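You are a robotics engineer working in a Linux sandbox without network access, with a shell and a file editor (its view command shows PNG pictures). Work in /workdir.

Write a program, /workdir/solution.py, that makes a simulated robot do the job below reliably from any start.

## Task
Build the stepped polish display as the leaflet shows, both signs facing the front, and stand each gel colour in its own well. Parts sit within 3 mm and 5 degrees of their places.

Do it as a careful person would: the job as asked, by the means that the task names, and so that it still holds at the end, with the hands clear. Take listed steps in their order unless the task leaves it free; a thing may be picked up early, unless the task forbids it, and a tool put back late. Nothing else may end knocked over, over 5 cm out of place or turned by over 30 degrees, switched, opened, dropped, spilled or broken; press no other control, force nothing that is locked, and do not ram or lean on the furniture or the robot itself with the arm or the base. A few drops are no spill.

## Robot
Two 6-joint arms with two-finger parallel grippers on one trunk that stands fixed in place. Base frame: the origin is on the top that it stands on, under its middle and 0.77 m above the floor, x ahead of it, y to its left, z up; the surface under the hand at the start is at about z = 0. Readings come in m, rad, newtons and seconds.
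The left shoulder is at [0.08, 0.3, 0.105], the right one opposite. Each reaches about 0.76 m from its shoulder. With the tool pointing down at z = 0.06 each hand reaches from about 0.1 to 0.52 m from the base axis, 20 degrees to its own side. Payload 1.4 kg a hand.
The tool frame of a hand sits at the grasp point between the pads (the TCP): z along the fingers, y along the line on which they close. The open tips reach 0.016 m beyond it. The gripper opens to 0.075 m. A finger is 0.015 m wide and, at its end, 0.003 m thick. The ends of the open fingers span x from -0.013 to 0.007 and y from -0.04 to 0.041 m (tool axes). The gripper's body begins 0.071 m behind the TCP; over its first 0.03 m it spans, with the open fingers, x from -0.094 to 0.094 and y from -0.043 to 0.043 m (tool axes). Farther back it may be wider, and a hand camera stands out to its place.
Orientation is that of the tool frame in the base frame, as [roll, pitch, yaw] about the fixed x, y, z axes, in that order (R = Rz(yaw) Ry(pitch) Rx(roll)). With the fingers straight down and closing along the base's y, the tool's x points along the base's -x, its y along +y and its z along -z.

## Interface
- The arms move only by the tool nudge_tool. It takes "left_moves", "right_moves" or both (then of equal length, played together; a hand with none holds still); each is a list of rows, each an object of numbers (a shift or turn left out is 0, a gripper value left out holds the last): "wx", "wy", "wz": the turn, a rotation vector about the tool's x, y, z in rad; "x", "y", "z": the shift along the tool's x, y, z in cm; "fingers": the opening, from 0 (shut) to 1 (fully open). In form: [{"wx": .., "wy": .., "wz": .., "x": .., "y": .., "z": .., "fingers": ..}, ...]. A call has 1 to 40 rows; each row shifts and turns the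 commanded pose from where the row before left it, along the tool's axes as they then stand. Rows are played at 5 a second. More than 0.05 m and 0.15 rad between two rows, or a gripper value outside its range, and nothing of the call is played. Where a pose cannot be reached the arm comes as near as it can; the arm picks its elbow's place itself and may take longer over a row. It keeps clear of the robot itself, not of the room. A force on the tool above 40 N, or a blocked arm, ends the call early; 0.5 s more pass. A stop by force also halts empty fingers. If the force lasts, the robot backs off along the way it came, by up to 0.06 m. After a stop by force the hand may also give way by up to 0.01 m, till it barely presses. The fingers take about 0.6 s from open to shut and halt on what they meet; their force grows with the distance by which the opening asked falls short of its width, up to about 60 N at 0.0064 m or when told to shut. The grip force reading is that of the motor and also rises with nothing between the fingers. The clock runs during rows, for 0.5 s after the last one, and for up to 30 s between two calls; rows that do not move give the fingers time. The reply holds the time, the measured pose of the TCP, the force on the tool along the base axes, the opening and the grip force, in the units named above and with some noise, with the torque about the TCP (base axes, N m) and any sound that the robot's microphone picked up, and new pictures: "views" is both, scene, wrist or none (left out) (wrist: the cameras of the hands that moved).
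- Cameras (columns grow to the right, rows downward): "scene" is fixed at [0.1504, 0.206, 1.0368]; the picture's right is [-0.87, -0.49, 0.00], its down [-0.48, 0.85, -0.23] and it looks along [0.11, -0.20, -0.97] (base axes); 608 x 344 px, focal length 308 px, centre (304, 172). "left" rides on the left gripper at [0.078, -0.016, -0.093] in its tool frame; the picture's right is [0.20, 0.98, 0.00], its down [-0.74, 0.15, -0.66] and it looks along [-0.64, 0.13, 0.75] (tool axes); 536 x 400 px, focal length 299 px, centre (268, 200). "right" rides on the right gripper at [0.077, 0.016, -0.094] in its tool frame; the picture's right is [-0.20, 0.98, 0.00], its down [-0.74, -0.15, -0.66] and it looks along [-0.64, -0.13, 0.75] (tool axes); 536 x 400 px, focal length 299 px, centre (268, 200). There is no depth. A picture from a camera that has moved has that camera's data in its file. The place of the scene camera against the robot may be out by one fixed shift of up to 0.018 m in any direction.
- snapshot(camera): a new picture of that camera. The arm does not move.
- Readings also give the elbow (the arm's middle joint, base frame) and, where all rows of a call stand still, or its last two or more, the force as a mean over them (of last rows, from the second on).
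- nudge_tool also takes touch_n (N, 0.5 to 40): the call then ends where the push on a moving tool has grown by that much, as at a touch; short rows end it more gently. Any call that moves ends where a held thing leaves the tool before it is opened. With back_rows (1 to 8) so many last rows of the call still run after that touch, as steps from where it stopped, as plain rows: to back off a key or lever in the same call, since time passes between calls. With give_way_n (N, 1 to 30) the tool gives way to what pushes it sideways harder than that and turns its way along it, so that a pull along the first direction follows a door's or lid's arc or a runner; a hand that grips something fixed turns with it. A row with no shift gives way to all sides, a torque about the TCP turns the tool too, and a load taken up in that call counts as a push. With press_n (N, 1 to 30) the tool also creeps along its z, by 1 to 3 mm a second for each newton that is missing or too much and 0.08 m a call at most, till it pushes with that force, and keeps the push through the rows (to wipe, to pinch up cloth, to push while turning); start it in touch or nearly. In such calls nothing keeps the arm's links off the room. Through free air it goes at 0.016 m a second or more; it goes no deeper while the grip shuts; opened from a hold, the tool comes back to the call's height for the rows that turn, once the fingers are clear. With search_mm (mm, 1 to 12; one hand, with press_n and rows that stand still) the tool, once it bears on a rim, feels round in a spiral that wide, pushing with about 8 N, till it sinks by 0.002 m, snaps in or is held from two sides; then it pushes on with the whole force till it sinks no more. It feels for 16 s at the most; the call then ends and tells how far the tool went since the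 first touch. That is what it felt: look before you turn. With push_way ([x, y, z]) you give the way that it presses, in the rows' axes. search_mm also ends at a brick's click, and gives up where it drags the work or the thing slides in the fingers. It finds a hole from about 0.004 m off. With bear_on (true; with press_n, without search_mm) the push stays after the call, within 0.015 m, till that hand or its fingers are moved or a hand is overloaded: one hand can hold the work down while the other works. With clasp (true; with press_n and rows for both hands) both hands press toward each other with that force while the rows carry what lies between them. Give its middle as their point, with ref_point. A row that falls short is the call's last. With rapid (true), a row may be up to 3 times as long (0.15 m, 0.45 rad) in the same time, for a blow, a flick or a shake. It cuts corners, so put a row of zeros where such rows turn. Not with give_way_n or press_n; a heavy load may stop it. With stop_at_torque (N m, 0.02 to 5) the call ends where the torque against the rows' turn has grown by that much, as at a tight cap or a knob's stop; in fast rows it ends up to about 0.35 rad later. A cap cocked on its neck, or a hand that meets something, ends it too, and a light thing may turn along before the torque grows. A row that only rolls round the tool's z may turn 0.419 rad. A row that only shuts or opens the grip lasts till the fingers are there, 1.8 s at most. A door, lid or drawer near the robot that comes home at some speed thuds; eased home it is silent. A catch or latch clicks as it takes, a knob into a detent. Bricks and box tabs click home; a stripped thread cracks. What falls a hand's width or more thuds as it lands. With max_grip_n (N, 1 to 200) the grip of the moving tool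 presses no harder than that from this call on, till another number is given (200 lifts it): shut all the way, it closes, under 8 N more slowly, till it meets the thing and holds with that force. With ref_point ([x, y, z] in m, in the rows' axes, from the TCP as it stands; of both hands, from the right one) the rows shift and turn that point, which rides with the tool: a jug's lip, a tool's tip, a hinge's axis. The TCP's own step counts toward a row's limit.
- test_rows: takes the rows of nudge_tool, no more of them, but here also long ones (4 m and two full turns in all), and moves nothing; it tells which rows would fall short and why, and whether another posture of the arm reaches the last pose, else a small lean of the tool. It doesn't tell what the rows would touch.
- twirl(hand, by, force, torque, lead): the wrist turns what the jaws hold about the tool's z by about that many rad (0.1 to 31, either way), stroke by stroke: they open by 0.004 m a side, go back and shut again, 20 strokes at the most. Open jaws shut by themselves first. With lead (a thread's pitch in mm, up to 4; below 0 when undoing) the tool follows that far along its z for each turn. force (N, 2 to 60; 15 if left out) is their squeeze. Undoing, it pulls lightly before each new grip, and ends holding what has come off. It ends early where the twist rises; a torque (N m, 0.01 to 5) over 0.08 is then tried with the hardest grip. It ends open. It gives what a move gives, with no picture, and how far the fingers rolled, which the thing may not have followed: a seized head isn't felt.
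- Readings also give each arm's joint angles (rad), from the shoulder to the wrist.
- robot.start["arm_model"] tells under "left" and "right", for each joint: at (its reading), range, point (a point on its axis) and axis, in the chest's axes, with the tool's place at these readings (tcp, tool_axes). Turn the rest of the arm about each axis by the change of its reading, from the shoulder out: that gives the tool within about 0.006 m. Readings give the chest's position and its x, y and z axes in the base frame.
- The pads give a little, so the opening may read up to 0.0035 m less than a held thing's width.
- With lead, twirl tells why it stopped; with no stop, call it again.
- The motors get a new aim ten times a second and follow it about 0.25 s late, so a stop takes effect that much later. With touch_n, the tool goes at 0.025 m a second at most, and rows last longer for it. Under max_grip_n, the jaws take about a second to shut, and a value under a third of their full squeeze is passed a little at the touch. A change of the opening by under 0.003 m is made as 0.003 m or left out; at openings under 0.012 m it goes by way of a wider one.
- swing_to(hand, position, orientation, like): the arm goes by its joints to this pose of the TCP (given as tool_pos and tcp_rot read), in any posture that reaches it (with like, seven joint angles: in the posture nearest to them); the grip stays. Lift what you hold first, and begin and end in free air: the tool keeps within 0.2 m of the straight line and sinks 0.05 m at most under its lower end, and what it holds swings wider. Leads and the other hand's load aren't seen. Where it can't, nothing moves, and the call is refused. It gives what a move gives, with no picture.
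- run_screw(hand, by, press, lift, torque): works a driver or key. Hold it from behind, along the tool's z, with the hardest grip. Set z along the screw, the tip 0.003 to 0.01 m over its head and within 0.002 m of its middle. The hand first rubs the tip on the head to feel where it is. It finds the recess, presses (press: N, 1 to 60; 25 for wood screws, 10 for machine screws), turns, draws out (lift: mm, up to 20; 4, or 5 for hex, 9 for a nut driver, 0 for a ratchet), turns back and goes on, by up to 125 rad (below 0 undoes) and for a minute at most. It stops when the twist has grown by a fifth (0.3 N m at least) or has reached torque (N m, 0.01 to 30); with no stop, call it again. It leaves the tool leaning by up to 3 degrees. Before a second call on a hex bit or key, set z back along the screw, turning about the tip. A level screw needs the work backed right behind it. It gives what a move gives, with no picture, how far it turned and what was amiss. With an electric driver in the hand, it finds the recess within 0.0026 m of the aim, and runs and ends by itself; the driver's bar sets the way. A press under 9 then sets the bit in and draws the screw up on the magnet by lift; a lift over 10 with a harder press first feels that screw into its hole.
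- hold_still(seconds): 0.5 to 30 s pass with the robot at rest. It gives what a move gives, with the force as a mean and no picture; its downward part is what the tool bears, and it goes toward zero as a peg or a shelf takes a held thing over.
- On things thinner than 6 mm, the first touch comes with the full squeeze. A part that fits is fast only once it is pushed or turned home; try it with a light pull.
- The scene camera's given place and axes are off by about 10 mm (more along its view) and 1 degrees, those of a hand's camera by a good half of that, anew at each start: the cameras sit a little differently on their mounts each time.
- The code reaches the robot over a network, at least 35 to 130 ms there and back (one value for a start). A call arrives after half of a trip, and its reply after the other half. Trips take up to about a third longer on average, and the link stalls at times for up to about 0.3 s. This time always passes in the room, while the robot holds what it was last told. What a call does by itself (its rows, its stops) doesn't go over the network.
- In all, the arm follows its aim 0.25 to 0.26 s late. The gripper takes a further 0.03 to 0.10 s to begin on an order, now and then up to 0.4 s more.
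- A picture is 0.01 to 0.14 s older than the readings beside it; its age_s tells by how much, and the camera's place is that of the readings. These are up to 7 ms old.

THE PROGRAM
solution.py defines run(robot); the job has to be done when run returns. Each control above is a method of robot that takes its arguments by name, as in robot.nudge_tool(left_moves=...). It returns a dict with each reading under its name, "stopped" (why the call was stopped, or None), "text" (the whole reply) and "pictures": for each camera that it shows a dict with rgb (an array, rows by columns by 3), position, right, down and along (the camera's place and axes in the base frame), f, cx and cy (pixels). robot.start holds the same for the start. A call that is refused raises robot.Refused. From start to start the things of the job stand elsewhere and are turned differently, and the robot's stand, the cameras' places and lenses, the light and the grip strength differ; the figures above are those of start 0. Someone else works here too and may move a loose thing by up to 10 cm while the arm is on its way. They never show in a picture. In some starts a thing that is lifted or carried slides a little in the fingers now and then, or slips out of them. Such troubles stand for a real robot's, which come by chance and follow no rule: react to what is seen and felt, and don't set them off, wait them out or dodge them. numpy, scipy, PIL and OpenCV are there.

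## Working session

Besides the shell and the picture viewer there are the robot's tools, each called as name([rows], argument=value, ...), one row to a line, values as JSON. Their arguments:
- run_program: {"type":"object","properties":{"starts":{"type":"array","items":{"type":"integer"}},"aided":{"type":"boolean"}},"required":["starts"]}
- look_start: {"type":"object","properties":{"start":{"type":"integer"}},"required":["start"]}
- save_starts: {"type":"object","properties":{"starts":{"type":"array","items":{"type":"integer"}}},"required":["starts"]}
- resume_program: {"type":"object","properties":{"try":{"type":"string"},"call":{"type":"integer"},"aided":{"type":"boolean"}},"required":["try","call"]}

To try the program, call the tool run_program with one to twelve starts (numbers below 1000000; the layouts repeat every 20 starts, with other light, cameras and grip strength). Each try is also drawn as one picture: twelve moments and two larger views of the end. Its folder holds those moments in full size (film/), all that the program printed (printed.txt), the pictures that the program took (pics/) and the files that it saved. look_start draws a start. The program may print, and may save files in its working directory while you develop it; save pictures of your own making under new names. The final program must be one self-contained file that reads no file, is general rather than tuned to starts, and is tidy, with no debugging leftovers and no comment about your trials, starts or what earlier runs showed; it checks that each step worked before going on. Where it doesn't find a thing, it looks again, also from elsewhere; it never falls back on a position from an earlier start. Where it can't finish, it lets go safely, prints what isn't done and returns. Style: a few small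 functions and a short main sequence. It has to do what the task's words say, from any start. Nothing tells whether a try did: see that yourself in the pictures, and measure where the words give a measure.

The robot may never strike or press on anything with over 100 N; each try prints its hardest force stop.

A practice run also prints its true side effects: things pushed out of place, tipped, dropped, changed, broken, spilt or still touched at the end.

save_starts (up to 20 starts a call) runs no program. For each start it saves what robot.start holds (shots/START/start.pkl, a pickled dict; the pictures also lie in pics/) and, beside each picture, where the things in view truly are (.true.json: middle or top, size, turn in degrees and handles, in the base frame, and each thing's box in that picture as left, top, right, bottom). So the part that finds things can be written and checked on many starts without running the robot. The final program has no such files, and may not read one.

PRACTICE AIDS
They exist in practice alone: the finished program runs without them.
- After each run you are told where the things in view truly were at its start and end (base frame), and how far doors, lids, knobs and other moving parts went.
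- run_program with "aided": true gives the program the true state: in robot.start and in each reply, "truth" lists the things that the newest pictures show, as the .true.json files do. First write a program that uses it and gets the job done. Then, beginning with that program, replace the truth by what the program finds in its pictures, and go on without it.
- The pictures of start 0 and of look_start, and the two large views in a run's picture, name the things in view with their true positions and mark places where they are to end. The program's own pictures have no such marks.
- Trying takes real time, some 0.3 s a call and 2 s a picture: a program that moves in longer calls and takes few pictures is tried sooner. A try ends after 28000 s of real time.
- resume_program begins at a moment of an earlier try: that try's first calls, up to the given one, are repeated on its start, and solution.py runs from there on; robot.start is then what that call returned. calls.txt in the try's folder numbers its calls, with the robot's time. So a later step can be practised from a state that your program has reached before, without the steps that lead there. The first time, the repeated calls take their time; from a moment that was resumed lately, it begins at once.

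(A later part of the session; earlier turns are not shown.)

```bash
cd /workdir; cat src/a_geom.py src/b_shapes.py src/c_vision.py
```

```text
"""Builds the stepped polish display and fills it with the twelve gel colours.

Lengths are in mm and poses are 4 x 4 matrices. Every part is known by its edges,
which are fitted to the pictures of the hand cameras: one hand works while the
other watches, and each part is lined up with its place before it is lowered.
"""
import contextlib
import dataclasses
import functools
import itertools

import cv2
import numpy as np
from numpy.linalg import inv, norm
from scipy.optimize import least_squares, linear_sum_assignment
from scipy.spatial import ConvexHull
from scipy.spatial.transform import Rotation

DEG = np.pi / 180


class Failed(Exception):
    """A step did not work out."""


# ---------------------------------------------------------------- geometry

def rot(vector):
    return cv2.Rodrigues(np.asarray(vector, float))[0]


def pose(position, rotation=np.eye(3)):
    T = np.eye(4)
    T[:3, :3], T[:3, 3] = rotation, position
    return T


def at(x=0, y=0, z=0, yaw=0):
    return pose([x, y, z], rot([0, 0, yaw * DEG]))


def up(height):
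    return pose([0, 0, height])


def tool(x, y, z, yaw=0, lean=0):
    """A hand whose camera faces along yaw, its fingers leaning that way from straight down."""
    return at(x, y, z, yaw) @ pose([0, 0, 0], rot([0, -lean * DEG, 0]) @ np.diag([-1., 1, -1]))


def apply(T, points):
    return np.asarray(points) @ T[:3, :3].T + T[:3, 3]


def moved(T, twist):
    return T @ pose(twist[:3], rot(twist[3:]))


def offset(A, B):
    """The twist that moves A to B, in A's axes."""
    D = inv(A) @ B
    return np.r_[D[:3, 3], Rotation.from_matrix(D[:3, :3]).as_rotvec()]


def heading(T):
    return np.arctan2(T[1, 0], T[0, 0]) / DEG


def tilt(T):
    return np.arccos(np.clip(T[2, 2], -1, 1)) / DEG


def wrap(angle):
    return (angle + 180) % 360 - 180


def level(T):
    return at(*T[:3, 3], heading(T))


def grid(*axes):
    return np.stack(np.meshgrid(*axes, indexing="ij"), -1).reshape(-1, len(axes)).astype(float)


def span(reach, step):
    return np.arange(-(reach // step), reach // step + 1) * step


def spread(shift, turn):
    """Standard deviations of a pose, from mm and degrees."""
    return np.r_[np.broadcast_to(shift, 3), np.broadcast_to(turn, 3) * DEG]


# ---------------------------------------------------------------- the parts' shapes

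def loop(corners, hole=False):
    """Edges (start, end, dark) round the corners; a hole, anticlockwise, is dark inside."""
    return [(a, b, hole) for a, b in zip(corners, np.roll(corners, -1, 0))]


def rectangle(x, y, width, depth, z):
    return np.array([(x + i * width / 2, y + j * depth / 2, z)
                     for i, j in ((-1, -1), (1, -1), (1, 1), (-1, 1))])


def circle(x, radius, z, count=32):
    angles = np.arange(count) * 2 * np.pi / count
    return np.c_[x + radius * np.cos(angles), radius * np.sin(angles), np.full(count, z)]


def prism(a, b):
    return loop(a) + loop(b) + [(p, q, False) for p, q in zip(a, b)]


def sample(edges, step):
    """Rows of point, direction and dark flag along the edges."""
    rows = [np.zeros((0, 7))]
    for a, b, dark in edges:
        a, b = np.array(a, float), np.array(b, float)
        length = norm(b - a)
        count = max(1, round(length / step))
        points = a + np.outer((np.arange(count) + .5) / count, b - a)
        rows.append(np.c_[points, np.tile(np.r_[(b - a) / length, dark], (count, 1))])
    return np.vstack(rows)


class Shape:
    """Edges to look for, convex solids that hide and collide, and spots that pass a test of colour."""

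    def __init__(self, edges, solids, step=3., looks=(), sunk=-np.inf):
        self.edges, self.looks = sample(edges, step), dict(looks)
        self.sunk = sunk  # below this height the edges are inside a rack
        self.corners = np.vstack(solids)
        struts = [(a, b, False) for solid in solids if len(solid) < 12 for a, b in itertools.combinations(solid, 2)]
        cloud = np.vstack([self.corners, sample(struts, 7)[:, :3]])
        self.cloud = cloud[np.unique(cloud // 5, axis=0, return_index=True)[1].tolist() + list(range(len(self.corners)))]
        self.solids = [np.unique(ConvexHull(s).equations.round(5), axis=0) for s in solids]

    def outline(self, eye):
        return self.edges

    def hides(self, points, eye, margin):
        hidden = np.zeros(len(points), bool)
        for planes in self.solids:
            here = points @ planes[:, :3].T + planes[:, 3] - margin
            there = planes[:, :3] @ eye + planes[:, 3] - margin
            cut = here / np.where(here == there, 1e-9, here - there)
            enter = np.where(here > 0, np.where(there > 0, 2, cut), 0).max(1)
            leave = np.where((here <= 0) & (there > 0), cut, 1).min(1)
            hidden |= enter < leave
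        return hidden

    def distance(self, points, far=20):
        points = points[((points > self.corners.min(0) - far) & (points < self.corners.max(0) + far)).all(1)]
        return min((points @ p[:, :3].T + p[:, 3]).max(1).min(initial=far) for p in self.solids)


class Turned(Shape):
    """A shape of round sections, each a list of (radius, height); its outline depends on the eye."""

    def __init__(self, sections, rims):
        self.sections = sections
        super().__init__([edge for rim in rims for edge in loop(circle(0, *rim))],
                         [np.vstack([circle(0, *ring, 24) for ring in section]) for section in sections])

    def outline(self, eye):
        flanks = []
        for section, side in itertools.product(self.sections, (-1, 1)):
            angle = np.arctan2(eye[1], eye[0]) + side * np.arccos(min(section[0][0] / norm(eye[:2]), 1))
            flanks.append([(r * np.cos(angle), r * np.sin(angle), z) for r, z in section[:2]] + [False])
        return np.vstack([self.edges, sample(flanks, 1.5)])


class Sign(Shape):
    """A card of 4 mm from one half of its outline. Its ends tell where it is only when it is seen from a face."""

    def __init__(self, half, looks):
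        profile, (x, z) = half + [(-x, z) for x, z in half[::-1]], np.max(half, 0)
        sides = [edge for y in (-2, 2) for edge in loop([(x, y, z) for x, z in profile])]
        tips = [((x, -2, z), (x, 2, z), False) for x, z in profile if z == half[-1][1]]
        super().__init__([(a, b, dark) for a, b, dark in sides if a[2] == b[2]], [grid((-x, x), (-2, 2), (0, z))],
                         2.5, looks, RACK)
        self.ends, self.tips = sample([(a, b, dark) for a, b, dark in sides if a[2] != b[2]], 1), sample(tips, .7)

    def outline(self, eye):
        return np.vstack([self.edges, self.ends if abs(eye[1]) > 35 else self.tips[self.tips[:, 0] * eye[0] > 0]])


def is_brown(r, g, b):
    return (r > 1.08 * g) & (r > 1.12 * b) & (g < 135)


def is_pink(r, g, b):
    return (r > .98 * g) & (b > .88 * g) & (r > 100)


def is_white(r, g, b):
    return (r < 1.3 * b) & (g > 90)


def is_black(r, g, b):
    return (g < 55) & (r < 1.5 * g + 6)


def is_plum(r, g, b):
    return (g < 55) & (r > 1.4 * g + 3)


def is_lettered(r, g, b):
    ground = cv2.morphologyEx(g, cv2.MORPH_OPEN, np.ones((9, 9)))
    return cv2.dilate(np.uint8((ground < 55) & (g > 1.4 * ground + 15)), np.ones((3, 3))) > 0


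def board(width, depth, holes, looks):
    foot, top = rectangle(0, 0, width, depth, 0), rectangle(0, 0, width, depth, 16)
    rims = [edge for hole in holes for edge in loop(hole, True)]
    return Shape(prism(foot, top) + rims, [np.vstack([foot, top])], 3, looks)


def side_panel():
    profile, blocks = [(-80, 0)], [(58, 80, 0, 145), (58, 66.5, 0, 165), (71.5, 80, 0, 165)]
    for y, z in STEPS:
        profile += [(y - 23, z), (y - 8, z), (y - 8, z + 16), (y + 8, z + 16), (y + 8, z), (y + 23, z)]
        blocks += [(y - 23, 80, 0, z), (y - 8, y + 8, 0, z + 16)]
    profile += [(58, 165), (66.5, 165), (66.5, 145), (71.5, 145), (71.5, 165), (80, 165), (80, 0)]
    faces = [np.array([(x, y, z) for y, z in profile]) for x in (-3, 3)]
    spots = [(0, y, z + h) for y, z in STEPS for h in (-4, 8)] + [(0, 69, z) for z in (30, 70, 110)]
    return Shape(prism(*faces), [grid((-3, 3), b[:2], b[2:]) for b in blocks], 2.5, {is_white: np.array(spots)}, RACK)


def finger(side):
    tip, back, heel = (5.5, -.4, 16), (-6, -.4, 16), (-48, 2, -30)
    flank = [(5.5, 2.9, 16), (5.7, 7.45, -10.5), (5.8, 23.7, -50)]
    edges = [(tip, back), (back, heel), (tip, (5.8, 3.3, -55)), flank[:2], flank[1:]]
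    waist = [flank[1], (5.7, 1, -10.5), (-30, 1, -10.5), (-30, 6, -10.5)]
    solids = [[tip, back, flank[0], (-6, 2.9, 16)] + waist,
              waist + [flank[2], (5.8, 3, -50), heel, (-48, 14, -30), (-48, 3, -50), (-48, 24, -50)],
              [heel, (-48, 14, -30), *grid([-94], (3, 26), (-46, -62)), *grid([9], (3, 26), (-50, -62))]]
    mirror = np.array([1, side, 1])
    return Shape([(a * mirror, b * mirror, False) for a, b in edges], [s * mirror for s in solids], 1.5)


RACK = 13
STEPS = ((-57, 20), (-11, 45), (35, 70))  # middle and height of a side panel's steps
WELLS = (-63, -21, 21, 63)
COLOURS = dict(white=(215, 210, 205), grey=(88, 88, 90), brown=(90, 46, 24), black=(32, 25, 20),
               green=(37, 95, 28), teal=(40, 165, 168), blue=(40, 52, 146), purple=(80, 27, 105),
               pink=(192, 108, 136), red=(180, 30, 33), orange=(184, 80, 14), yellow=(210, 188, 35))
BASE = board(240, 200, [rectangle(-95, 8, 7, 161, 16), rectangle(95, 8, 7, 161, 16), rectangle(0, -87, 81, 5, 16)],
             {is_brown: grid((-110, -60, 0, 60, 110), (-70, 0, 90), [16])})
SHELF = board(220, 42, [rectangle(x, 0, 7, 17, 16) for x in (-95, 95)] + [circle(x, 15.05, 16) for x in WELLS],
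              {is_pink: grid((-104, -84, -42, 0, 42, 84, 104), (-14, 14), [16])})
HEADER = Sign([(91.5, 0), (91.5, 10), (98.5, 10), (98.5, 0), (110, 0), (110, 42), (107.7, 47.7), (102, 50)],
              {is_plum: grid((-100, -80, -60, 60, 80, 100), [0], (20, 40)), is_lettered: grid(span(40, 8), [0], [25])})
PRICE = Sign([(40, 0), (40, 36)],
             {is_black: grid((-36, 36), [0], (14, 22, 32)), is_lettered: grid(span(25, 5), [0], [23])})
PANEL = side_panel()
BOTTLE = Turned([[(14, 0), (14, 30), (12.5, 36), (9.5, 39)], [(9.55, 42), (8.6, 70.8), (7.6, 71.8)]],
                [(14, .6), (14.15, 23.55), (14.15, 25.3), (9.7, 39.3), (9.7, 42.7), (7.6, 71.8)])
FINGERS = finger(-1), finger(1)
WRIST = Shape([], [grid((-94, 10), (-44, 44), (-84, -55)), grid((-94, -14), (-30, 30), (-195, -84))])
CAMERA = Shape([], [grid((-13, 13), (-13, 13), (-26, 0))])
SHOULDER = Shape([], [np.vstack([circle(0, *ring, 16) for ring in ((60, 0), (44, 130), (25, 165))])])

# ---------------------------------------------------------------- seeing

class Body:
    """A pose on a parent (or in the room), how unsure it is, and a shape if it has one."""

    def __init__(self, local, doubt=np.zeros(6), shape=None, parent=None):
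        self.local, self.doubt, self.shape, self.parent = local, doubt, shape, parent
        self.support = self.seen = self.merit = 0
        self.home = self.colour = None  # its place on the parent once it is seated, and the colour of a gel

    @property
    def pose(self):
        return self.parent.pose @ self.local if self.parent else self.local

    def chain(self):
        return [self] + (self.parent.chain() if self.parent else [])

    def attach(self, parent, doubt, home=None):
        self.local = inv(parent.pose) @ self.pose if parent else self.pose
        self.parent, self.doubt, self.home = parent, doubt, home


class Shot:
    """A picture, the camera that took it and the bodies that may block the view."""

    def __init__(self, picture, camera, blockers):
        self.rgb, self.camera, self.blockers = picture["rgb"], camera, blockers
        self.focal, self.centre = picture["f"], np.array([picture["cx"], picture["cy"]]) - .5
        self.size = np.array(self.rgb.shape[1::-1])
        self.image = cv2.GaussianBlur(self.rgb.astype(np.float32), (0, 0), .7)
        self.maps = {}

    def project(self, points):
        local = apply(inv(self.camera.pose), points)
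        return local[..., :2] / np.maximum(local[..., 2:], 1) * self.focal + self.centre

    def in_view(self, points, own=None, skip=None):
        pixels, eye = self.project(points), self.camera.pose[:3, 3]
        free = ((pixels > 4) & (pixels < self.size - 5)).all(1)
        for body in {*self.blockers, own} - {None, skip}:
            back = inv(body.pose)
            margin = -.15 if body is own else 1.2
            free[free] = ~body.shape.hides(apply(back, points[free]), apply(back, eye), margin)
        return free

    def edges(self, thing):
        rows = thing.shape.outline(apply(inv(thing.pose), self.camera.pose[:3, 3]))
        points = apply(thing.pose, rows[:, :3])
        return rows[self.in_view(points, thing) & (points[:, 2] > thing.shape.sunk)]

    def trace(self, T, rows):
        """Where edge samples fall in the picture, and their normals there."""
        pixels = self.project(apply(T, rows[:, :3]))
        along = self.project(apply(T, rows[:, :3] + .1 * rows[:, 3:6])) - pixels
        return pixels, along[:, ::-1] * [-1, 1] / (norm(along, axis=1, keepdims=True) + 1e-9)

    def match(self, T, rows, window):
        """The likeliest real edge across each sample: pixel, normal, weight and bright side."""
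        pixels, normals = self.trace(T, rows)
        steps = span(window + 1.5, .5)
        profile = 0
        for aside in (-1.2, 0, 1.2):
            line = pixels + aside * normals[:, ::-1] * [-1, 1]
            spots = (line[:, None] + steps[:, None] * normals[:, None]).astype(np.float32)
            profile += cv2.remap(self.image, spots, None, cv2.INTER_CUBIC, None, cv2.BORDER_REPLICATE) / 3
        change, steps = profile[:, 2:] - profile[:, :-2], steps[2:-2]
        slope, rise = norm(change, axis=2), np.sign(change.sum(2))[:, 1:-1]
        before, peak, after = slope[:, :-2], slope[:, 1:-1], slope[:, 2:]
        strength = peak / np.sqrt(profile[:, 2:-2].mean(2).clip(0) / 100 + .15)
        strength *= (peak > before) & (peak >= after) & (rise * rows[:, 6:] >= 0)
        best = np.arange(len(rows)), (np.sqrt(strength) * np.exp(-(steps / window) ** 2)).argmax(1)
        shift = steps[best[1]] + (.25 * (before - after) / np.minimum(before - 2 * peak + after, -1e-6))[best]
        weight = np.clip((strength[best] - 3) / 10, 0, 1)
        return pixels + np.where(weight > 0, shift, 0)[:, None] * normals, normals, weight, rise[best]

    def edge_maps(self, slack):
        """For eight directions, how much of an edge there is within slack pixels."""
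        if slack not in self.maps:
            dx, dy = (cv2.Sobel(np.sqrt(self.image + 10), -1, i, 1 - i) / 8 for i in (1, 0))
            maps = []
            for angle in np.arange(8) * np.pi / 8:
                across = norm(dx * np.cos(angle) + dy * np.sin(angle), axis=2)
                along = norm(dy * np.cos(angle) - dx * np.sin(angle), axis=2)
                edge = np.clip((across - 1.5 * along) / .5, 0, 1).astype(np.float32)
                edge = cv2.dilate(edge, np.ones((2 * slack - 1,) * 2))
                maps.append(cv2.GaussianBlur(edge, (0, 0), .5 * slack + .3))
            self.maps[slack] = np.array(maps)
        return self.maps[slack]

    def clean_maps(self, slack):
        """The edge maps, marked down where the picture is busy with edges of all directions."""
        if -slack not in self.maps:
            maps = self.edge_maps(slack)
            self.maps[-slack] = maps - .7 * np.roll(maps, 4, 0)
        return self.maps[-slack]

    def index(self, points):
        pixels = np.rint(self.project(points)).astype(int).clip(0, self.size - 1)
        return pixels[..., 1], pixels[..., 0]

    def ways(self, T, rows):
        """Which of the eight edge maps each edge sample belongs to."""
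        normals = self.trace(T, rows)[1]
        return np.rint(np.arctan2(normals[:, 1], normals[:, 0]) * 8 / np.pi).astype(int) % 8

    def coloured(self, test):
        if test not in self.maps:
            self.maps[test] = test(*self.image.transpose(2, 0, 1))
        return self.maps[test]

    def free(self):
        """For every fourth pixel, whether it looks past the hand."""
        rows, columns = np.arange(0, self.size[1], 4), np.arange(0, self.size[0], 4)
        rays = (grid(rows, columns)[:, ::-1] - self.centre) / self.focal
        return self.in_view(apply(self.camera.pose, 170 * np.c_[rays, np.ones(len(rays))])).reshape(len(rows), -1)

    def gather(self, maps, points, *layers):
        """For each set of points, the sum of the maps' values there and how many of them are in view."""
        v, u = self.index(points)
        shown = self.free[v // 4, u // 4]
        return np.array([(maps[(*layers, v, u)] * shown).sum(1), shown.sum(1)])

    def score(self, thing, shifts, slack):
        """The edge evidence for the thing at each of these shifts in the room."""
        rows = self.edges(thing)
        rows = rows[::len(rows) // 150 + 1]
        v, u = self.index(apply(thing.pose, rows[:, :3]) + shifts[:, None])
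        return self.edge_maps(slack)[self.ways(thing.pose, rows), v, u].sum(1)


def snap(shots, body, things, shifts, slack=1):
    """Shift the body, along its own axes, to where the things' edges agree best with the pictures."""
    total = -1e-3 * norm(shifts, axis=1)
    for shot, thing in itertools.product(shots, things):
        sense = (body in thing.chain()) - (body in shot.camera.chain())
        if sense:
            total += shot.score(thing, sense * shifts @ body.pose[:3, :3].T, slack)
    body.local = body.local @ pose(shifts[total.argmax()])


def edge_equations(shot, thing, rows, found, bodies):
    """The edge samples' misses in pixels, and their derivatives by each body's twist."""
    points, camera = apply(thing.pose, rows[:, :3]), shot.camera.pose
    local, (pixels, normals) = apply(inv(camera), points), found[:2]
    pull = np.c_[normals, -(normals * local[:, :2]).sum(1) / local[:, 2]] * shot.focal / local[:, 2:]
    pull = pull @ camera[:3, :3].T
    columns = []
    for body in bodies:
        sense = (body in thing.chain()) - (body in shot.camera.chain())
        T = body.pose
        columns.append(sense * body.doubt * np.c_[pull @ T[:3, :3], np.cross(points - T[:3, 3], pull) @ T[:3, :3]])
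    return ((pixels - shot.project(points)) * normals).sum(1), np.hstack(columns)


def unsure(shots, things):
    chains = [body for end in things + [shot.camera for shot in shots] for body in end.chain()]
    return [body for body in dict.fromkeys(chains) if body.doubt.any()]


def restore(saved):
    for body, local in saved.items():
        body.local = local


def fit(shots, things, windows=(4, 3, 2, 2)):
    """Move all unsure bodies until the things' edges lie on those in the pictures."""
    bodies = unsure(shots, things)
    starts, count = [body.local if body.home is None else body.home for body in bodies], 6 * len(bodies)
    twists = [offset(start, body.local) / np.where(body.doubt, body.doubt, 1) for start, body in zip(starts, bodies)]
    state = np.r_[np.ravel(twists), np.zeros(len(shots))]  # the last tell how far each picture's bright sides swell
    pairs = [(k, shot, thing, shot.edges(thing)) for k, shot in enumerate(shots) for thing in things]
    pairs = [pair for pair in pairs if len(pair[3])]
    hits = {thing: [] for thing in things}
    for window in windows:
        matches = [shot.match(thing.pose, rows, window) for _, shot, thing, rows in pairs]
        for _ in range(3):
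            normal, gradient = np.eye(len(state)), -state
            hits = {thing: [] for thing in things}
            for (k, shot, thing, rows), found in zip(pairs, matches):
                miss, jacobian = edge_equations(shot, thing, rows, found, bodies)
                swell = np.outer(-.15 * found[3], np.arange(len(shots)) == k)
                jacobian, miss = np.c_[jacobian, swell], miss - swell @ state[count:]
                weight = 2.5 / window * found[2] / (1 + (5 * miss / window) ** 2)
                normal = normal + jacobian.T * weight @ jacobian
                gradient = gradient + jacobian.T * weight @ miss
                hits[thing] += list((found[2] > .1) & (abs(miss) < .8))
            state = state + np.linalg.solve(normal, gradient)
            for k, (body, start) in enumerate(zip(bodies, starts)):
                body.local = moved(start, state[6 * k:6 * k + 6] * body.doubt)
    for thing, hit in hits.items():
        thing.seen, thing.support = len(hit), sum(hit) / max(len(hit), 20)


def support(things):
    """The share of these things' edges that the last fit found."""
    return sum(thing.support * thing.seen for thing in things) / max(sum(thing.seen for thing in things), 100)


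def likeness(shots, shape, places, yaw, slack):
    """How much of the shape's colour and outline the pictures show, at each of these places."""
    turn, score = at(yaw=yaw), np.zeros(len(places))
    likely = np.ones(len(places), bool)
    for test, spots in shape.looks.items():
        points = apply(turn, spots) + places[likely, None]
        hits, shown = np.sum([shot.gather(shot.coloured(test), points) for shot in shots], 0)
        likely[likely] = hits > .5 * np.maximum(shown, .4 * len(spots) * len(shots) ** .5)
    tiles = places[:, :2] // 70 @ [1, 100]
    for tile in np.unique(tiles[likely]):
        kept, found = likely & (tiles == tile), []
        T = at(*places[kept].mean(0), yaw)
        for shot in shots:
            eye = apply(inv(T), shot.camera.pose[:3, 3])
            rows = shape.outline(eye)
            rows = rows[::len(rows) // 200 + 1]
            rows = rows[~shape.hides(rows[:, :3], eye, -.15)]
            points = apply(turn, rows[:, :3]) + places[kept, None]
            found.append(shot.gather(shot.clean_maps(slack), points, shot.ways(T, rows)) / len(rows))
        hits, shown = np.sum(found, 0)
        score[kept] = hits / (.7 * shown + .3 * len(shots) ** .5)
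    return score


def search(shots, shape, places, yaws, doubt, slack, count):
    """Upright bodies of this shape that the pictures may show among these places, the best first."""
    scores, found = np.array([likeness(shots, shape, places, yaw, slack) for yaw in yaws if count]), []
    start = {body: body.local for body in unsure(shots, [])}
    while len(found) < count and scores.max() > .15:
        i, j = np.unravel_index(scores.argmax(), scores.shape)
        found.append(Body(at(*places[j], yaws[i]), doubt, shape))
        fit(shots, found[-1:], (3 * slack, 2 * slack, slack, 3, 2))
        restore(start)
        found[-1].merit = scores.max() ** .5 * found[-1].support
        scores[np.ix_(abs(wrap(yaws - yaws[i])) < 12, norm(places - places[j], axis=1) < 14)] = 0
    return sorted(found, key=lambda thing: -thing.merit)


def best_fit(shots, things, mover, turns, shifts, bonus=0, slack=2):
    """Fit the things as they are, with a bonus, and from the best shift at each turn; keep what suits the first."""
    thing, bodies = things[0], unsure(shots, things)
    start = {body: body.local for body in bodies}
    best = -1, 0, 0, start
    for turn in [None, *turns]:
        restore(start)
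        if turn is not None:
            mover.local = mover.local @ pose([0, 0, 0], rot(turn))
            snap(shots, mover, [thing], shifts, slack)
        fit(shots, things, (10, 6, 4, 3, 2, 2) if np.any(turn) else (4, 3, 2, 2))
        score = thing.support + bonus * (turn is None)
        if score > best[0] + .02:
            best = score, thing.support, thing.seen, {body: body.local for body in bodies}
        if best[0] > (.92 if turn is not None else .97):
            break
    thing.support, thing.seen = best[1:3]
    restore(best[3])
    return thing.support


def hone(shots, thing, reach, sizes=(1, -1)):
    """Fit one thing that may be off by reach and turned by these multiples of its doubt; gives its support."""
    axes = [axis for axis in np.diag(thing.doubt[3:]) if norm(axis) > DEG]
    shifts = grid(*[span(d, max(1, reach / 8)) for d in np.minimum(reach, 3 * thing.doubt[:3])])
    turns = [np.zeros(3)] + [size * axis for size in sizes for axis in axes]
    return best_fit(shots, [thing], thing, turns, shifts, slack=2 + (reach > 12))
```

```bash
cd /workdir; cat src/d_arm.py src/e_calib.py src/f_way.py
```

```text
# ---------------------------------------------------------------- moving

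def tool_reading(reply, name):
    rotation = Rotation.from_euler("xyz", reply[name + "_tcp_rot"]).as_matrix()
    return pose(1000 * np.array(reply[name + "_tool_pos"]), rotation)


def frame(position, axes):
    return pose(1000 * np.array(position), Rotation.from_matrix(np.transpose(axes)).as_matrix())


def camera_reading(picture):
    return frame(picture["position"], [picture["right"], picture["down"], picture["along"]])


class Arm(Body):
    """An arm; as a body it is the true pose of its tool, as far as that is known."""

    def __init__(self, robot, name):
        super().__init__(np.eye(4))
        self.robot, self.name, self.side = robot, name, 1 if name == "left" else -1
        start, joints = robot.start, [0, 1, 3, 4, 5, 6]
        model, chest = start["arm_model"][name], np.array([0, 0, .105])
        self.rest, self.limits = np.array(model["at"])[joints], np.array(model["range"])[joints]
        self.pivots, self.axes = 1000 * (np.array(model["point"])[joints] + chest), np.array(model["axis"])[joints]
        self.rest_pose = frame(model["tcp"] + chest, model["tool_axes"])
        self.command = tool_reading(start, name)
        self.mount = inv(self.command) @ camera_reading(start["pictures"][name])
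        self.camera = Body(self.mount, parent=self)
        self.fingers = [Body(np.eye(4), shape=shape, parent=self) for shape in FINGERS]
        self.gripper = self.fingers + [Body(np.eye(4), shape=WRIST, parent=self),
                                       Body(np.eye(4), shape=CAMERA, parent=self.camera)]
        self.middle = self.solve(tool(340, 300 * self.side, 70))[0]
        self.angles, self.lead, self.expected = self.rest, np.zeros(6), self.local
        self.load = self.grasped = None
        self.adopt(np.zeros(18))
        self.read(start)

    def adopt(self, errors):
        """Take on errors of the joints, the stand and the flange, given in their usual spreads."""
        self.errors, self.bias = errors, errors[:6] * [.8, .4, .5, 2.2, 1.7, 2.8] * DEG
        self.flange = moved(np.eye(4), errors[6:12] * spread((.6, .6, 1.5), (.25, .15, .1)))
        tip = rot((errors[12:15] * [.35, .4, .05] - [0, .45, 0]) * DEG)
        drift = self.forward(self.middle)[0][:3, 3] - tip @ self.forward(self.middle + self.bias)[0][:3, 3]
        self.stand = pose(drift + errors[15:] * [1.6, 1.4, 1], tip)

    def truly(self, angles):
        return self.stand @ self.forward(angles + self.bias)[0] @ self.flange

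    def motors(self, T):
        """The motor angles that bring the tool truly to T, and how far they keep from their limits."""
        angles, solved = self.solve(inv(self.stand) @ T @ inv(self.flange))
        angles = angles - self.bias
        return angles, (np.c_[angles, -angles] - self.limits * [1, -1]).min() if solved else -1

    def forward(self, angles):
        T, pivots, axes = np.eye(4), [], []
        for pivot, axis, angle in zip(self.pivots, self.axes, angles - self.rest):
            pivots.append(apply(T, pivot))
            axes.append(T[:3, :3] @ axis)
            turn = rot(axis * angle)
            T = T @ pose(pivot - turn @ pivot, turn)
        T = T @ self.rest_pose
        return T, np.c_[np.cross(axes, T[:3, 3] - pivots) / 200, axes].T, pivots

    def bearing(self, T):
        x, y = T[:2, 3] - self.pivots[0, :2]
        return np.arctan2(y, x) / DEG

    def solve(self, T):
        """The joint angles for a tool pose, and whether there are any."""
        angles = self.rest + [self.bearing(T) * DEG * self.axes[0, 2], 0, 0, 0, 0, 0]
        angles[5] += heading(inv(self.forward(angles)[0]) @ T) * DEG * self.axes[5] @ self.rest_pose[:3, 2]
        for _ in range(40):
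            now, jacobian, _ = self.forward(angles)
            miss = (offset(now, T).reshape(2, 3) @ now[:3, :3].T / [[200], [1]]).ravel()
            if abs(miss).max() < 1e-5:
                return angles, True
            step = np.linalg.solve(jacobian.T @ jacobian + 1e-4 * np.eye(6), jacobian.T @ miss)
            angles = angles + step * min(1, .4 / abs(step).max())
        return angles, False

    def locate(self, reading):
        """Take a new reading, keeping the correction that the last pictures gave."""
        correction = self.local @ inv(self.expected)
        self.reading, self.angles = reading, self.solve(reading)[0]
        self.expected = self.truly(self.angles)
        self.local = correction @ self.expected

    def read(self, reply):
        self.locate(tool_reading(reply, self.name))
        self.width = 1000 * reply[self.name + "_width"]
        self.force = np.array(reply[self.name + "_contact_force"])
        for body, side in zip(self.fingers, (-1, 1)):
            body.local = at(y=side * self.width / 2)

    def aim(self, T):
        """The command that should bring the tool truly to T."""
        return self.forward(self.motors(self.expected @ inv(self.local) @ T)[0] + self.lead)[0]

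    def learn(self, gain=.6):
        """Lead the joints by more of what they trail their command."""
        lag = self.solve(self.command)[0] - self.angles
        self.lead = np.clip(self.lead + gain * (lag - self.lead), -.09, .09)

    def rows(self, commands):
        twists = [offset(a, b) for a, b in zip([self.command] + commands, commands)]
        return [dict(zip(("x", "y", "z", "wx", "wy", "wz"), map(float, t / [10, 10, 10, 1, 1, 1]))) for t in twists]

    def play(self, commands, opening=None):
        for first in range(0, len(commands), 40):
            rows = self.rows(commands[first:first + 40])
            if opening is not None:
                rows[0]["fingers"] = min(opening / 75, 1)
            reply = self.robot.nudge_tool(**{self.name + "_moves": rows})
            self.read(reply)
            self.command = commands[first:first + 40][-1]
            trouble = reply["stopped"] or reply.get(self.name + " hand out of reach, approached as far as the arm can")
            if trouble:
                LOG('TROUBLE', self.name, trouble[:200], P(self.reading), P(self.command))
                self.resume()
                raise Failed(f"the {self.name} arm did not get there: {trouble}")

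    def resume(self):
        """Make the place where the arm stopped its commanded pose."""
        self.command, self.lead = self.reading, np.zeros(6)
        with contextlib.suppress(self.robot.Refused):
            self.read(self.robot.swing_to(hand=self.name, position=(self.reading[:3, 3] / 1000).tolist(),
                                          orientation=Rotation.from_matrix(self.reading[:3, :3]).as_euler("xyz").tolist()))

    def line(self, start, end, pace):
        """Evenly spaced commands along a straight line, pace mm apart at most."""
        twist = offset(start, end)
        count = int(max(norm(twist[:3]) / pace, norm(twist[3:]) / min(.12, pace / 150))) + 1
        return [moved(start, twist * k / count) for k in range(1, count + 1)]

    def arc(self, *stops):
        """Tool poses that turn all joints evenly from one set of angles to the next, easing in and out."""
        path = []
        for a, b in zip(stops, stops[1:]):
            for count in itertools.count(max(2, int(abs(b - a).max() / .2))):
                shares = np.linspace(0, 1, count + 1)
                angles = a + np.outer(shares - .1 * np.sin(2 * np.pi * shares), b - a)
                poses = [self.forward(q)[0] for q in angles]
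                twists = np.array([offset(p, q) for p, q in zip(poses, poses[1:])])
                if norm(twists[:, :3], axis=1).max() < 40 and norm(twists[:, 3:], axis=1).max() < .145:
                    break
            path += poses[1:]
        return path

    def way(self, goals):
        return self.arc(self.solve(self.command)[0], *[self.motors(goal)[0] for goal in goals])

    def can_reach(self, goals):
        """Whether the robot itself finds these poses in reach, one after the other."""
        commands = self.way(goals[:1])[2::3] + [self.forward(self.motors(goal)[0])[0] for goal in goals]
        text = self.robot.test_rows(**{self.name + "_moves": self.rows(commands)})["text"]
        LOG('TEST', text[:300], P(commands[-1])) if text != 'every row is in reach' else 0
        return "every row is in reach" in text.lower()

    def cloud(self, opening):
        """Points all over the hand, in the tool's axes."""
        return np.vstack([FINGERS[0].cloud - [0, opening / 2, 0], FINGERS[1].cloud + [0, opening / 2, 0],
                          WRIST.cloud, apply(self.camera.local, CAMERA.cloud)])

    def travel(self, *goals, opening=None):
        """Swing through free air by way of these poses."""
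        self.local, self.lead, path = self.expected, np.zeros(6), self.way(goals)
        self.play(path + path[-1:], opening)

    def slide(self, goal, pace=10, opening=None):
        self.play(self.line(self.command, self.aim(goal), pace), opening)

    def settle(self, goal, tolerance=.5, tries=4, pace=6):
        """Work against the joints' friction until the tool is at the goal."""
        for _ in range(tries):
            miss = offset(goal, self.local).reshape(2, 3) @ goal[:3, :3].T * [[1, 1, .4], [80, 80, 80]]
            if norm(miss) < tolerance:
                break
            self.slide(goal, pace)
            self.learn()

    def relax(self):
        """Stop pressing on whatever the hand touches."""
        self.lead = np.zeros(6)
        self.play(self.line(self.command, self.reading, 5))

    def grip(self, opening):
        self.play([self.command] * 3, opening)

    def recall(self, picture, blockers=()):
        """Take the pose that the arm had for this picture."""
        self.locate(camera_reading(picture) @ inv(self.mount))
        return Shot(picture, self.camera, self.gripper[:3] + list(blockers))

    def still(self, picture):
        """A shot that stays where it was taken when the arm moves on."""
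        self.recall(picture)
        hand = Body(self.pose, self.doubt)
        return Shot(picture, Body(self.camera.local, parent=hand),
                    [Body(body.local, shape=body.shape, parent=hand) for body in self.gripper[:3]])

    def picture(self):
        """A picture taken at rest."""
        for _ in range(3):
            picture, before = self.robot.snapshot(camera=self.name)["pictures"][self.name], self.reading
            self.locate(camera_reading(picture) @ inv(self.mount))
            if norm(offset(before, self.reading)[:3]) < .4:
                break
        return picture

    def shot(self, blockers=()):
        return self.recall(self.picture(), blockers)


# ---------------------------------------------------------------- getting to know the arms

def calibrate_camera(arm, pictures):
    """Find where the camera sits on the hand, from the open fingers that all its pictures share."""
    mean = dict(pictures[0], rgb=np.mean([picture["rgb"] for picture in pictures], axis=0))
    shot = Shot(mean, arm.camera, [])
    snap([shot], arm.camera, arm.fingers, grid(*[span(21, 1.5)] * 3), 2)
    arm.camera.doubt = spread(5, .35)
    fit([shot], arm.fingers, (6, 4, 3, 2, 2))
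    arm.camera.doubt = np.zeros(6)
    if min(body.support for body in arm.fingers) < .5:
        raise Failed(f"the {arm.name} camera does not show its fingers")


def calibrate_joints(sightings):
    """Fit the arms' errors to sightings (arm, angles, base seen from the tool); gives the base's pose."""
    arms = list(dict.fromkeys(arm for arm, _, _ in sightings))

    def soften(misses):
        return (misses / (1 + (misses ** 2).mean(-1, keepdims=True) / 6) ** .4).ravel()

    def cost(x):
        own, bases = x.reshape(len(arms), 21), {}
        for arm, values in zip(arms, own):
            arm.adopt(values[3:])
            bases[arm] = at(*values[:2], 0, values[2])
        misses = [offset(bases[arm], arm.truly(angles) @ seen) for arm, angles, seen in sightings]
        return np.r_[soften(misses / spread(.7, .17)), soften(2 * (own[0, :3] - own[-1, :3]) * [1, 1, 3]),
                     own[:, 3:].ravel()]

    guesses = [arm.truly(angles) @ seen for arm, angles, seen in sightings]
    guess = min(guesses, key=lambda T: sum(min(norm(offset(T, U) / spread(3, 1)), 30) for U in guesses))
    x = np.ravel([np.r_[guess[:2, 3], heading(guess), arm.errors] for arm in arms])
    x = least_squares(cost, x, max_nfev=25).x
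    cost(x)
    return at(*x[-21:-19], 0, x[-19])


def calibrate(views):
    """Find the base in these views (arm, picture) and the arms' errors with it; None unless the views agree."""
    sightings, base = {}, None
    for anywhere in (True, False, False):
        for k, (arm, picture) in enumerate(views):
            if k not in sightings:
                shot = arm.recall(picture)
                for thing in find_base(shot)[:1] if anywhere or base is None else [Body(base, spread(15, 3), BASE)]:
                    if hone([shot], thing, 15, () if anywhere else (.6, -.6)) > .92 and thing.seen > 300:
                        sightings[k] = arm, arm.angles, inv(arm.pose) @ thing.pose
        if sightings:
            base = calibrate_joints(list(sightings.values()))
    misses = [norm(offset(base, arm.truly(angles) @ seen)[:3]) for arm, angles, seen in sightings.values()]
    seen_by = [arm for arm, _, _ in sightings.values()]
    LOG('calibration', np.array(misses))
    return base if min(seen_by.count(arm) for arm, _ in views) > 2 and max(misses) < 6 else None


def find_base(shot, doubt=spread(25, 5)):
    places = grid(np.arange(130, 460, 6), span(160, 6), [0])
    return search([shot], BASE, places, np.arange(-180, 180, 4.), doubt, 5, 6)


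# ---------------------------------------------------------------- finding a way

class Cell:
    """The arms and all that is known of the things on the table."""

    def __init__(self, robot):
        self.left, self.right = self.arms = Arm(robot, "left"), Arm(robot, "right")
        self.base, self.lane, self.loose, self.built, self.vacated = None, None, [], {}, []

    @property
    def things(self):
        return [thing for thing in [self.base, *self.built.values(), *self.loose] if thing]

    @property
    def display(self):
        return [self.base, *self.built.values()]

    def other(self, arm):
        return self.right if arm is self.left else self.left

    def without(self, *bodies):
        return [thing for thing in self.things if thing not in bodies]

    def shot(self, arm):
        return arm.shot(self.things + self.other(arm).gripper)


def clearances(cloud, poses, things):
    """How near these points of a hand come to the table, the robot and the things at each pose, up to 20 mm."""
    things = things + [Body(at(80, y), shape=SHOULDER) for y in (-300, 300)]
    placed = [(inv(thing.pose), thing.shape, apply(thing.pose, thing.shape.corners)) for thing in things]
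    boxes = np.array([(corners.min(0) - 20, corners.max(0) + 20) for _, _, corners in placed])
    for T in poses:
        points = apply(T, cloud)
        near = ((boxes[:, 0] < points.max(0)) & (boxes[:, 1] > points.min(0))).all(1)
        yield min([20, points[:, 2].min()] + [shape.distance(apply(back, points))
                                              for back, shape, _ in itertools.compress(placed, near)])


def rate(arm, poses, opening, obstacles, least=2):
    """How awkward these poses are for the arm: infinite if out of reach or too near to something."""
    slack = min(arm.motors(T)[1] for T in poses)
    room = min(clearances(arm.cloud(opening), poses, obstacles)) if slack > .02 + .01 * least else least
    return -min(slack / .2, 1) - 2 * min(room / 10, 1) if room > least else np.inf


def choose(cell, options):
    """The plan of the cheapest option (cost, arm, poses, plan) that the robot finds in reach; the other arm parks."""
    for cost, arm, poses, plan in sorted(options, key=lambda option: option[0])[:12]:
        if cost < np.inf:
            park(cell, cell.other(arm))
            if arm.can_reach(poses):
                LOG('chose', arm.name, cost, P(poses[-1]))
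                return plan


def raised(arm, T, rise, back):
    """The pose higher and nearer to the arm's foot, leaning as much more as its reach needs."""
    T = pose(up(rise)[:3, 3] + back * (arm.pivots[0] - T[:3, 3]) * [1, 1, 0]) @ T
    for lean in (0, 10, 20, 30):
        leaning = moved(T, [0, 0, 0, 0, -lean * DEG, 0])
        if arm.motors(leaning)[1] > .04:
            break
    return leaning


def go(cell, arm, goal, opening=None):
    """Swing to the goal by the shortest of several ways that keeps the hand and its load clear."""
    cloud = arm.cloud(max(arm.width, opening or 0))
    if arm.load:
        cloud = np.vstack([cloud] + [apply(inv(arm.pose) @ up(-sag) @ arm.load.pose, arm.load.shape.cloud)
                                     for sag in (0, 10)])
    obstacles, ends = cell.without(arm.load) + cell.other(arm).gripper, (arm.expected, goal)
    rooms, best, way = list(clearances(cloud, ends, obstacles)), -7, None
    detours = [(0, 0), (30, 0), (60, 0), (100, 0), (30, .25), (70, .25), (120, .25), (150, 0), (60, .45), (150, .4)]
    for pair in sorted(itertools.product(detours, repeat=2), key=lambda pair: np.sum(np.multiply(pair, [1, 300]))):
        stops = [raised(arm, T, *detour) for T, detour in zip(ends, pair) if detour[0]] + [goal]
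        solved = [arm.motors(T) for T in stops]
        if min(slack for _, slack in solved) <= 0:
            continue
        angles, margin = [arm.angles] + [q for q, _ in solved], np.inf
        poses = [arm.truly(q) for a, b in zip(angles, angles[1:])
                 for q in np.linspace(a, b, int(50 * abs(b - a).max()) + 2)]
        for T, room in zip(poses, clearances(cloud, poses, obstacles)):
            wanted = min(15, *[r - 1 + .15 * norm((T - end)[:3, 3]) for r, end in zip(rooms, ends)])
            margin = min(margin, room - wanted if room > min(3, min(rooms) - 1) else -np.inf)
            if margin <= best:
                break
        if margin > best:
            best, way = margin, stops
        if best >= 0:
            break
    LOG('go', arm.name, P(ends[0]), P(goal), best, np.round(rooms)) if best < 0 else 0
    if way is None:
        raise Failed(f"no free way for the {arm.name} hand")
    arm.travel(*way, opening=opening)


def mirrored(arm, x, y, z, yaw, lean):
    """A pose of the left hand, or its mirror image for the right one."""
    return tool(x, arm.side * y, z, -arm.side * yaw, lean)


def park(cell, arm, place=None):
    """Have the hand wait at this place, or else on its own side."""
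    place = mirrored(arm, 230, 300, 200, 10, 22) if place is None else place
    if norm(offset(arm.pose, place) / spread(25, 8)) > 1:
        go(cell, arm, place, None if arm.load else 75)


def view_from(cell, views, opening):
    """A shot from the handiest of these poses, by either free hand."""
    plan = choose(cell, [(rate(arm, [T], opening, cell.things) + .01 * k, arm, [T], (arm, T))
                         for k, T in enumerate(views) for arm in cell.arms if not arm.load])
    if not plan:
        raise Failed("no hand can look there")
    go(cell, *plan, opening)
    return cell.shot(plan[0])
```

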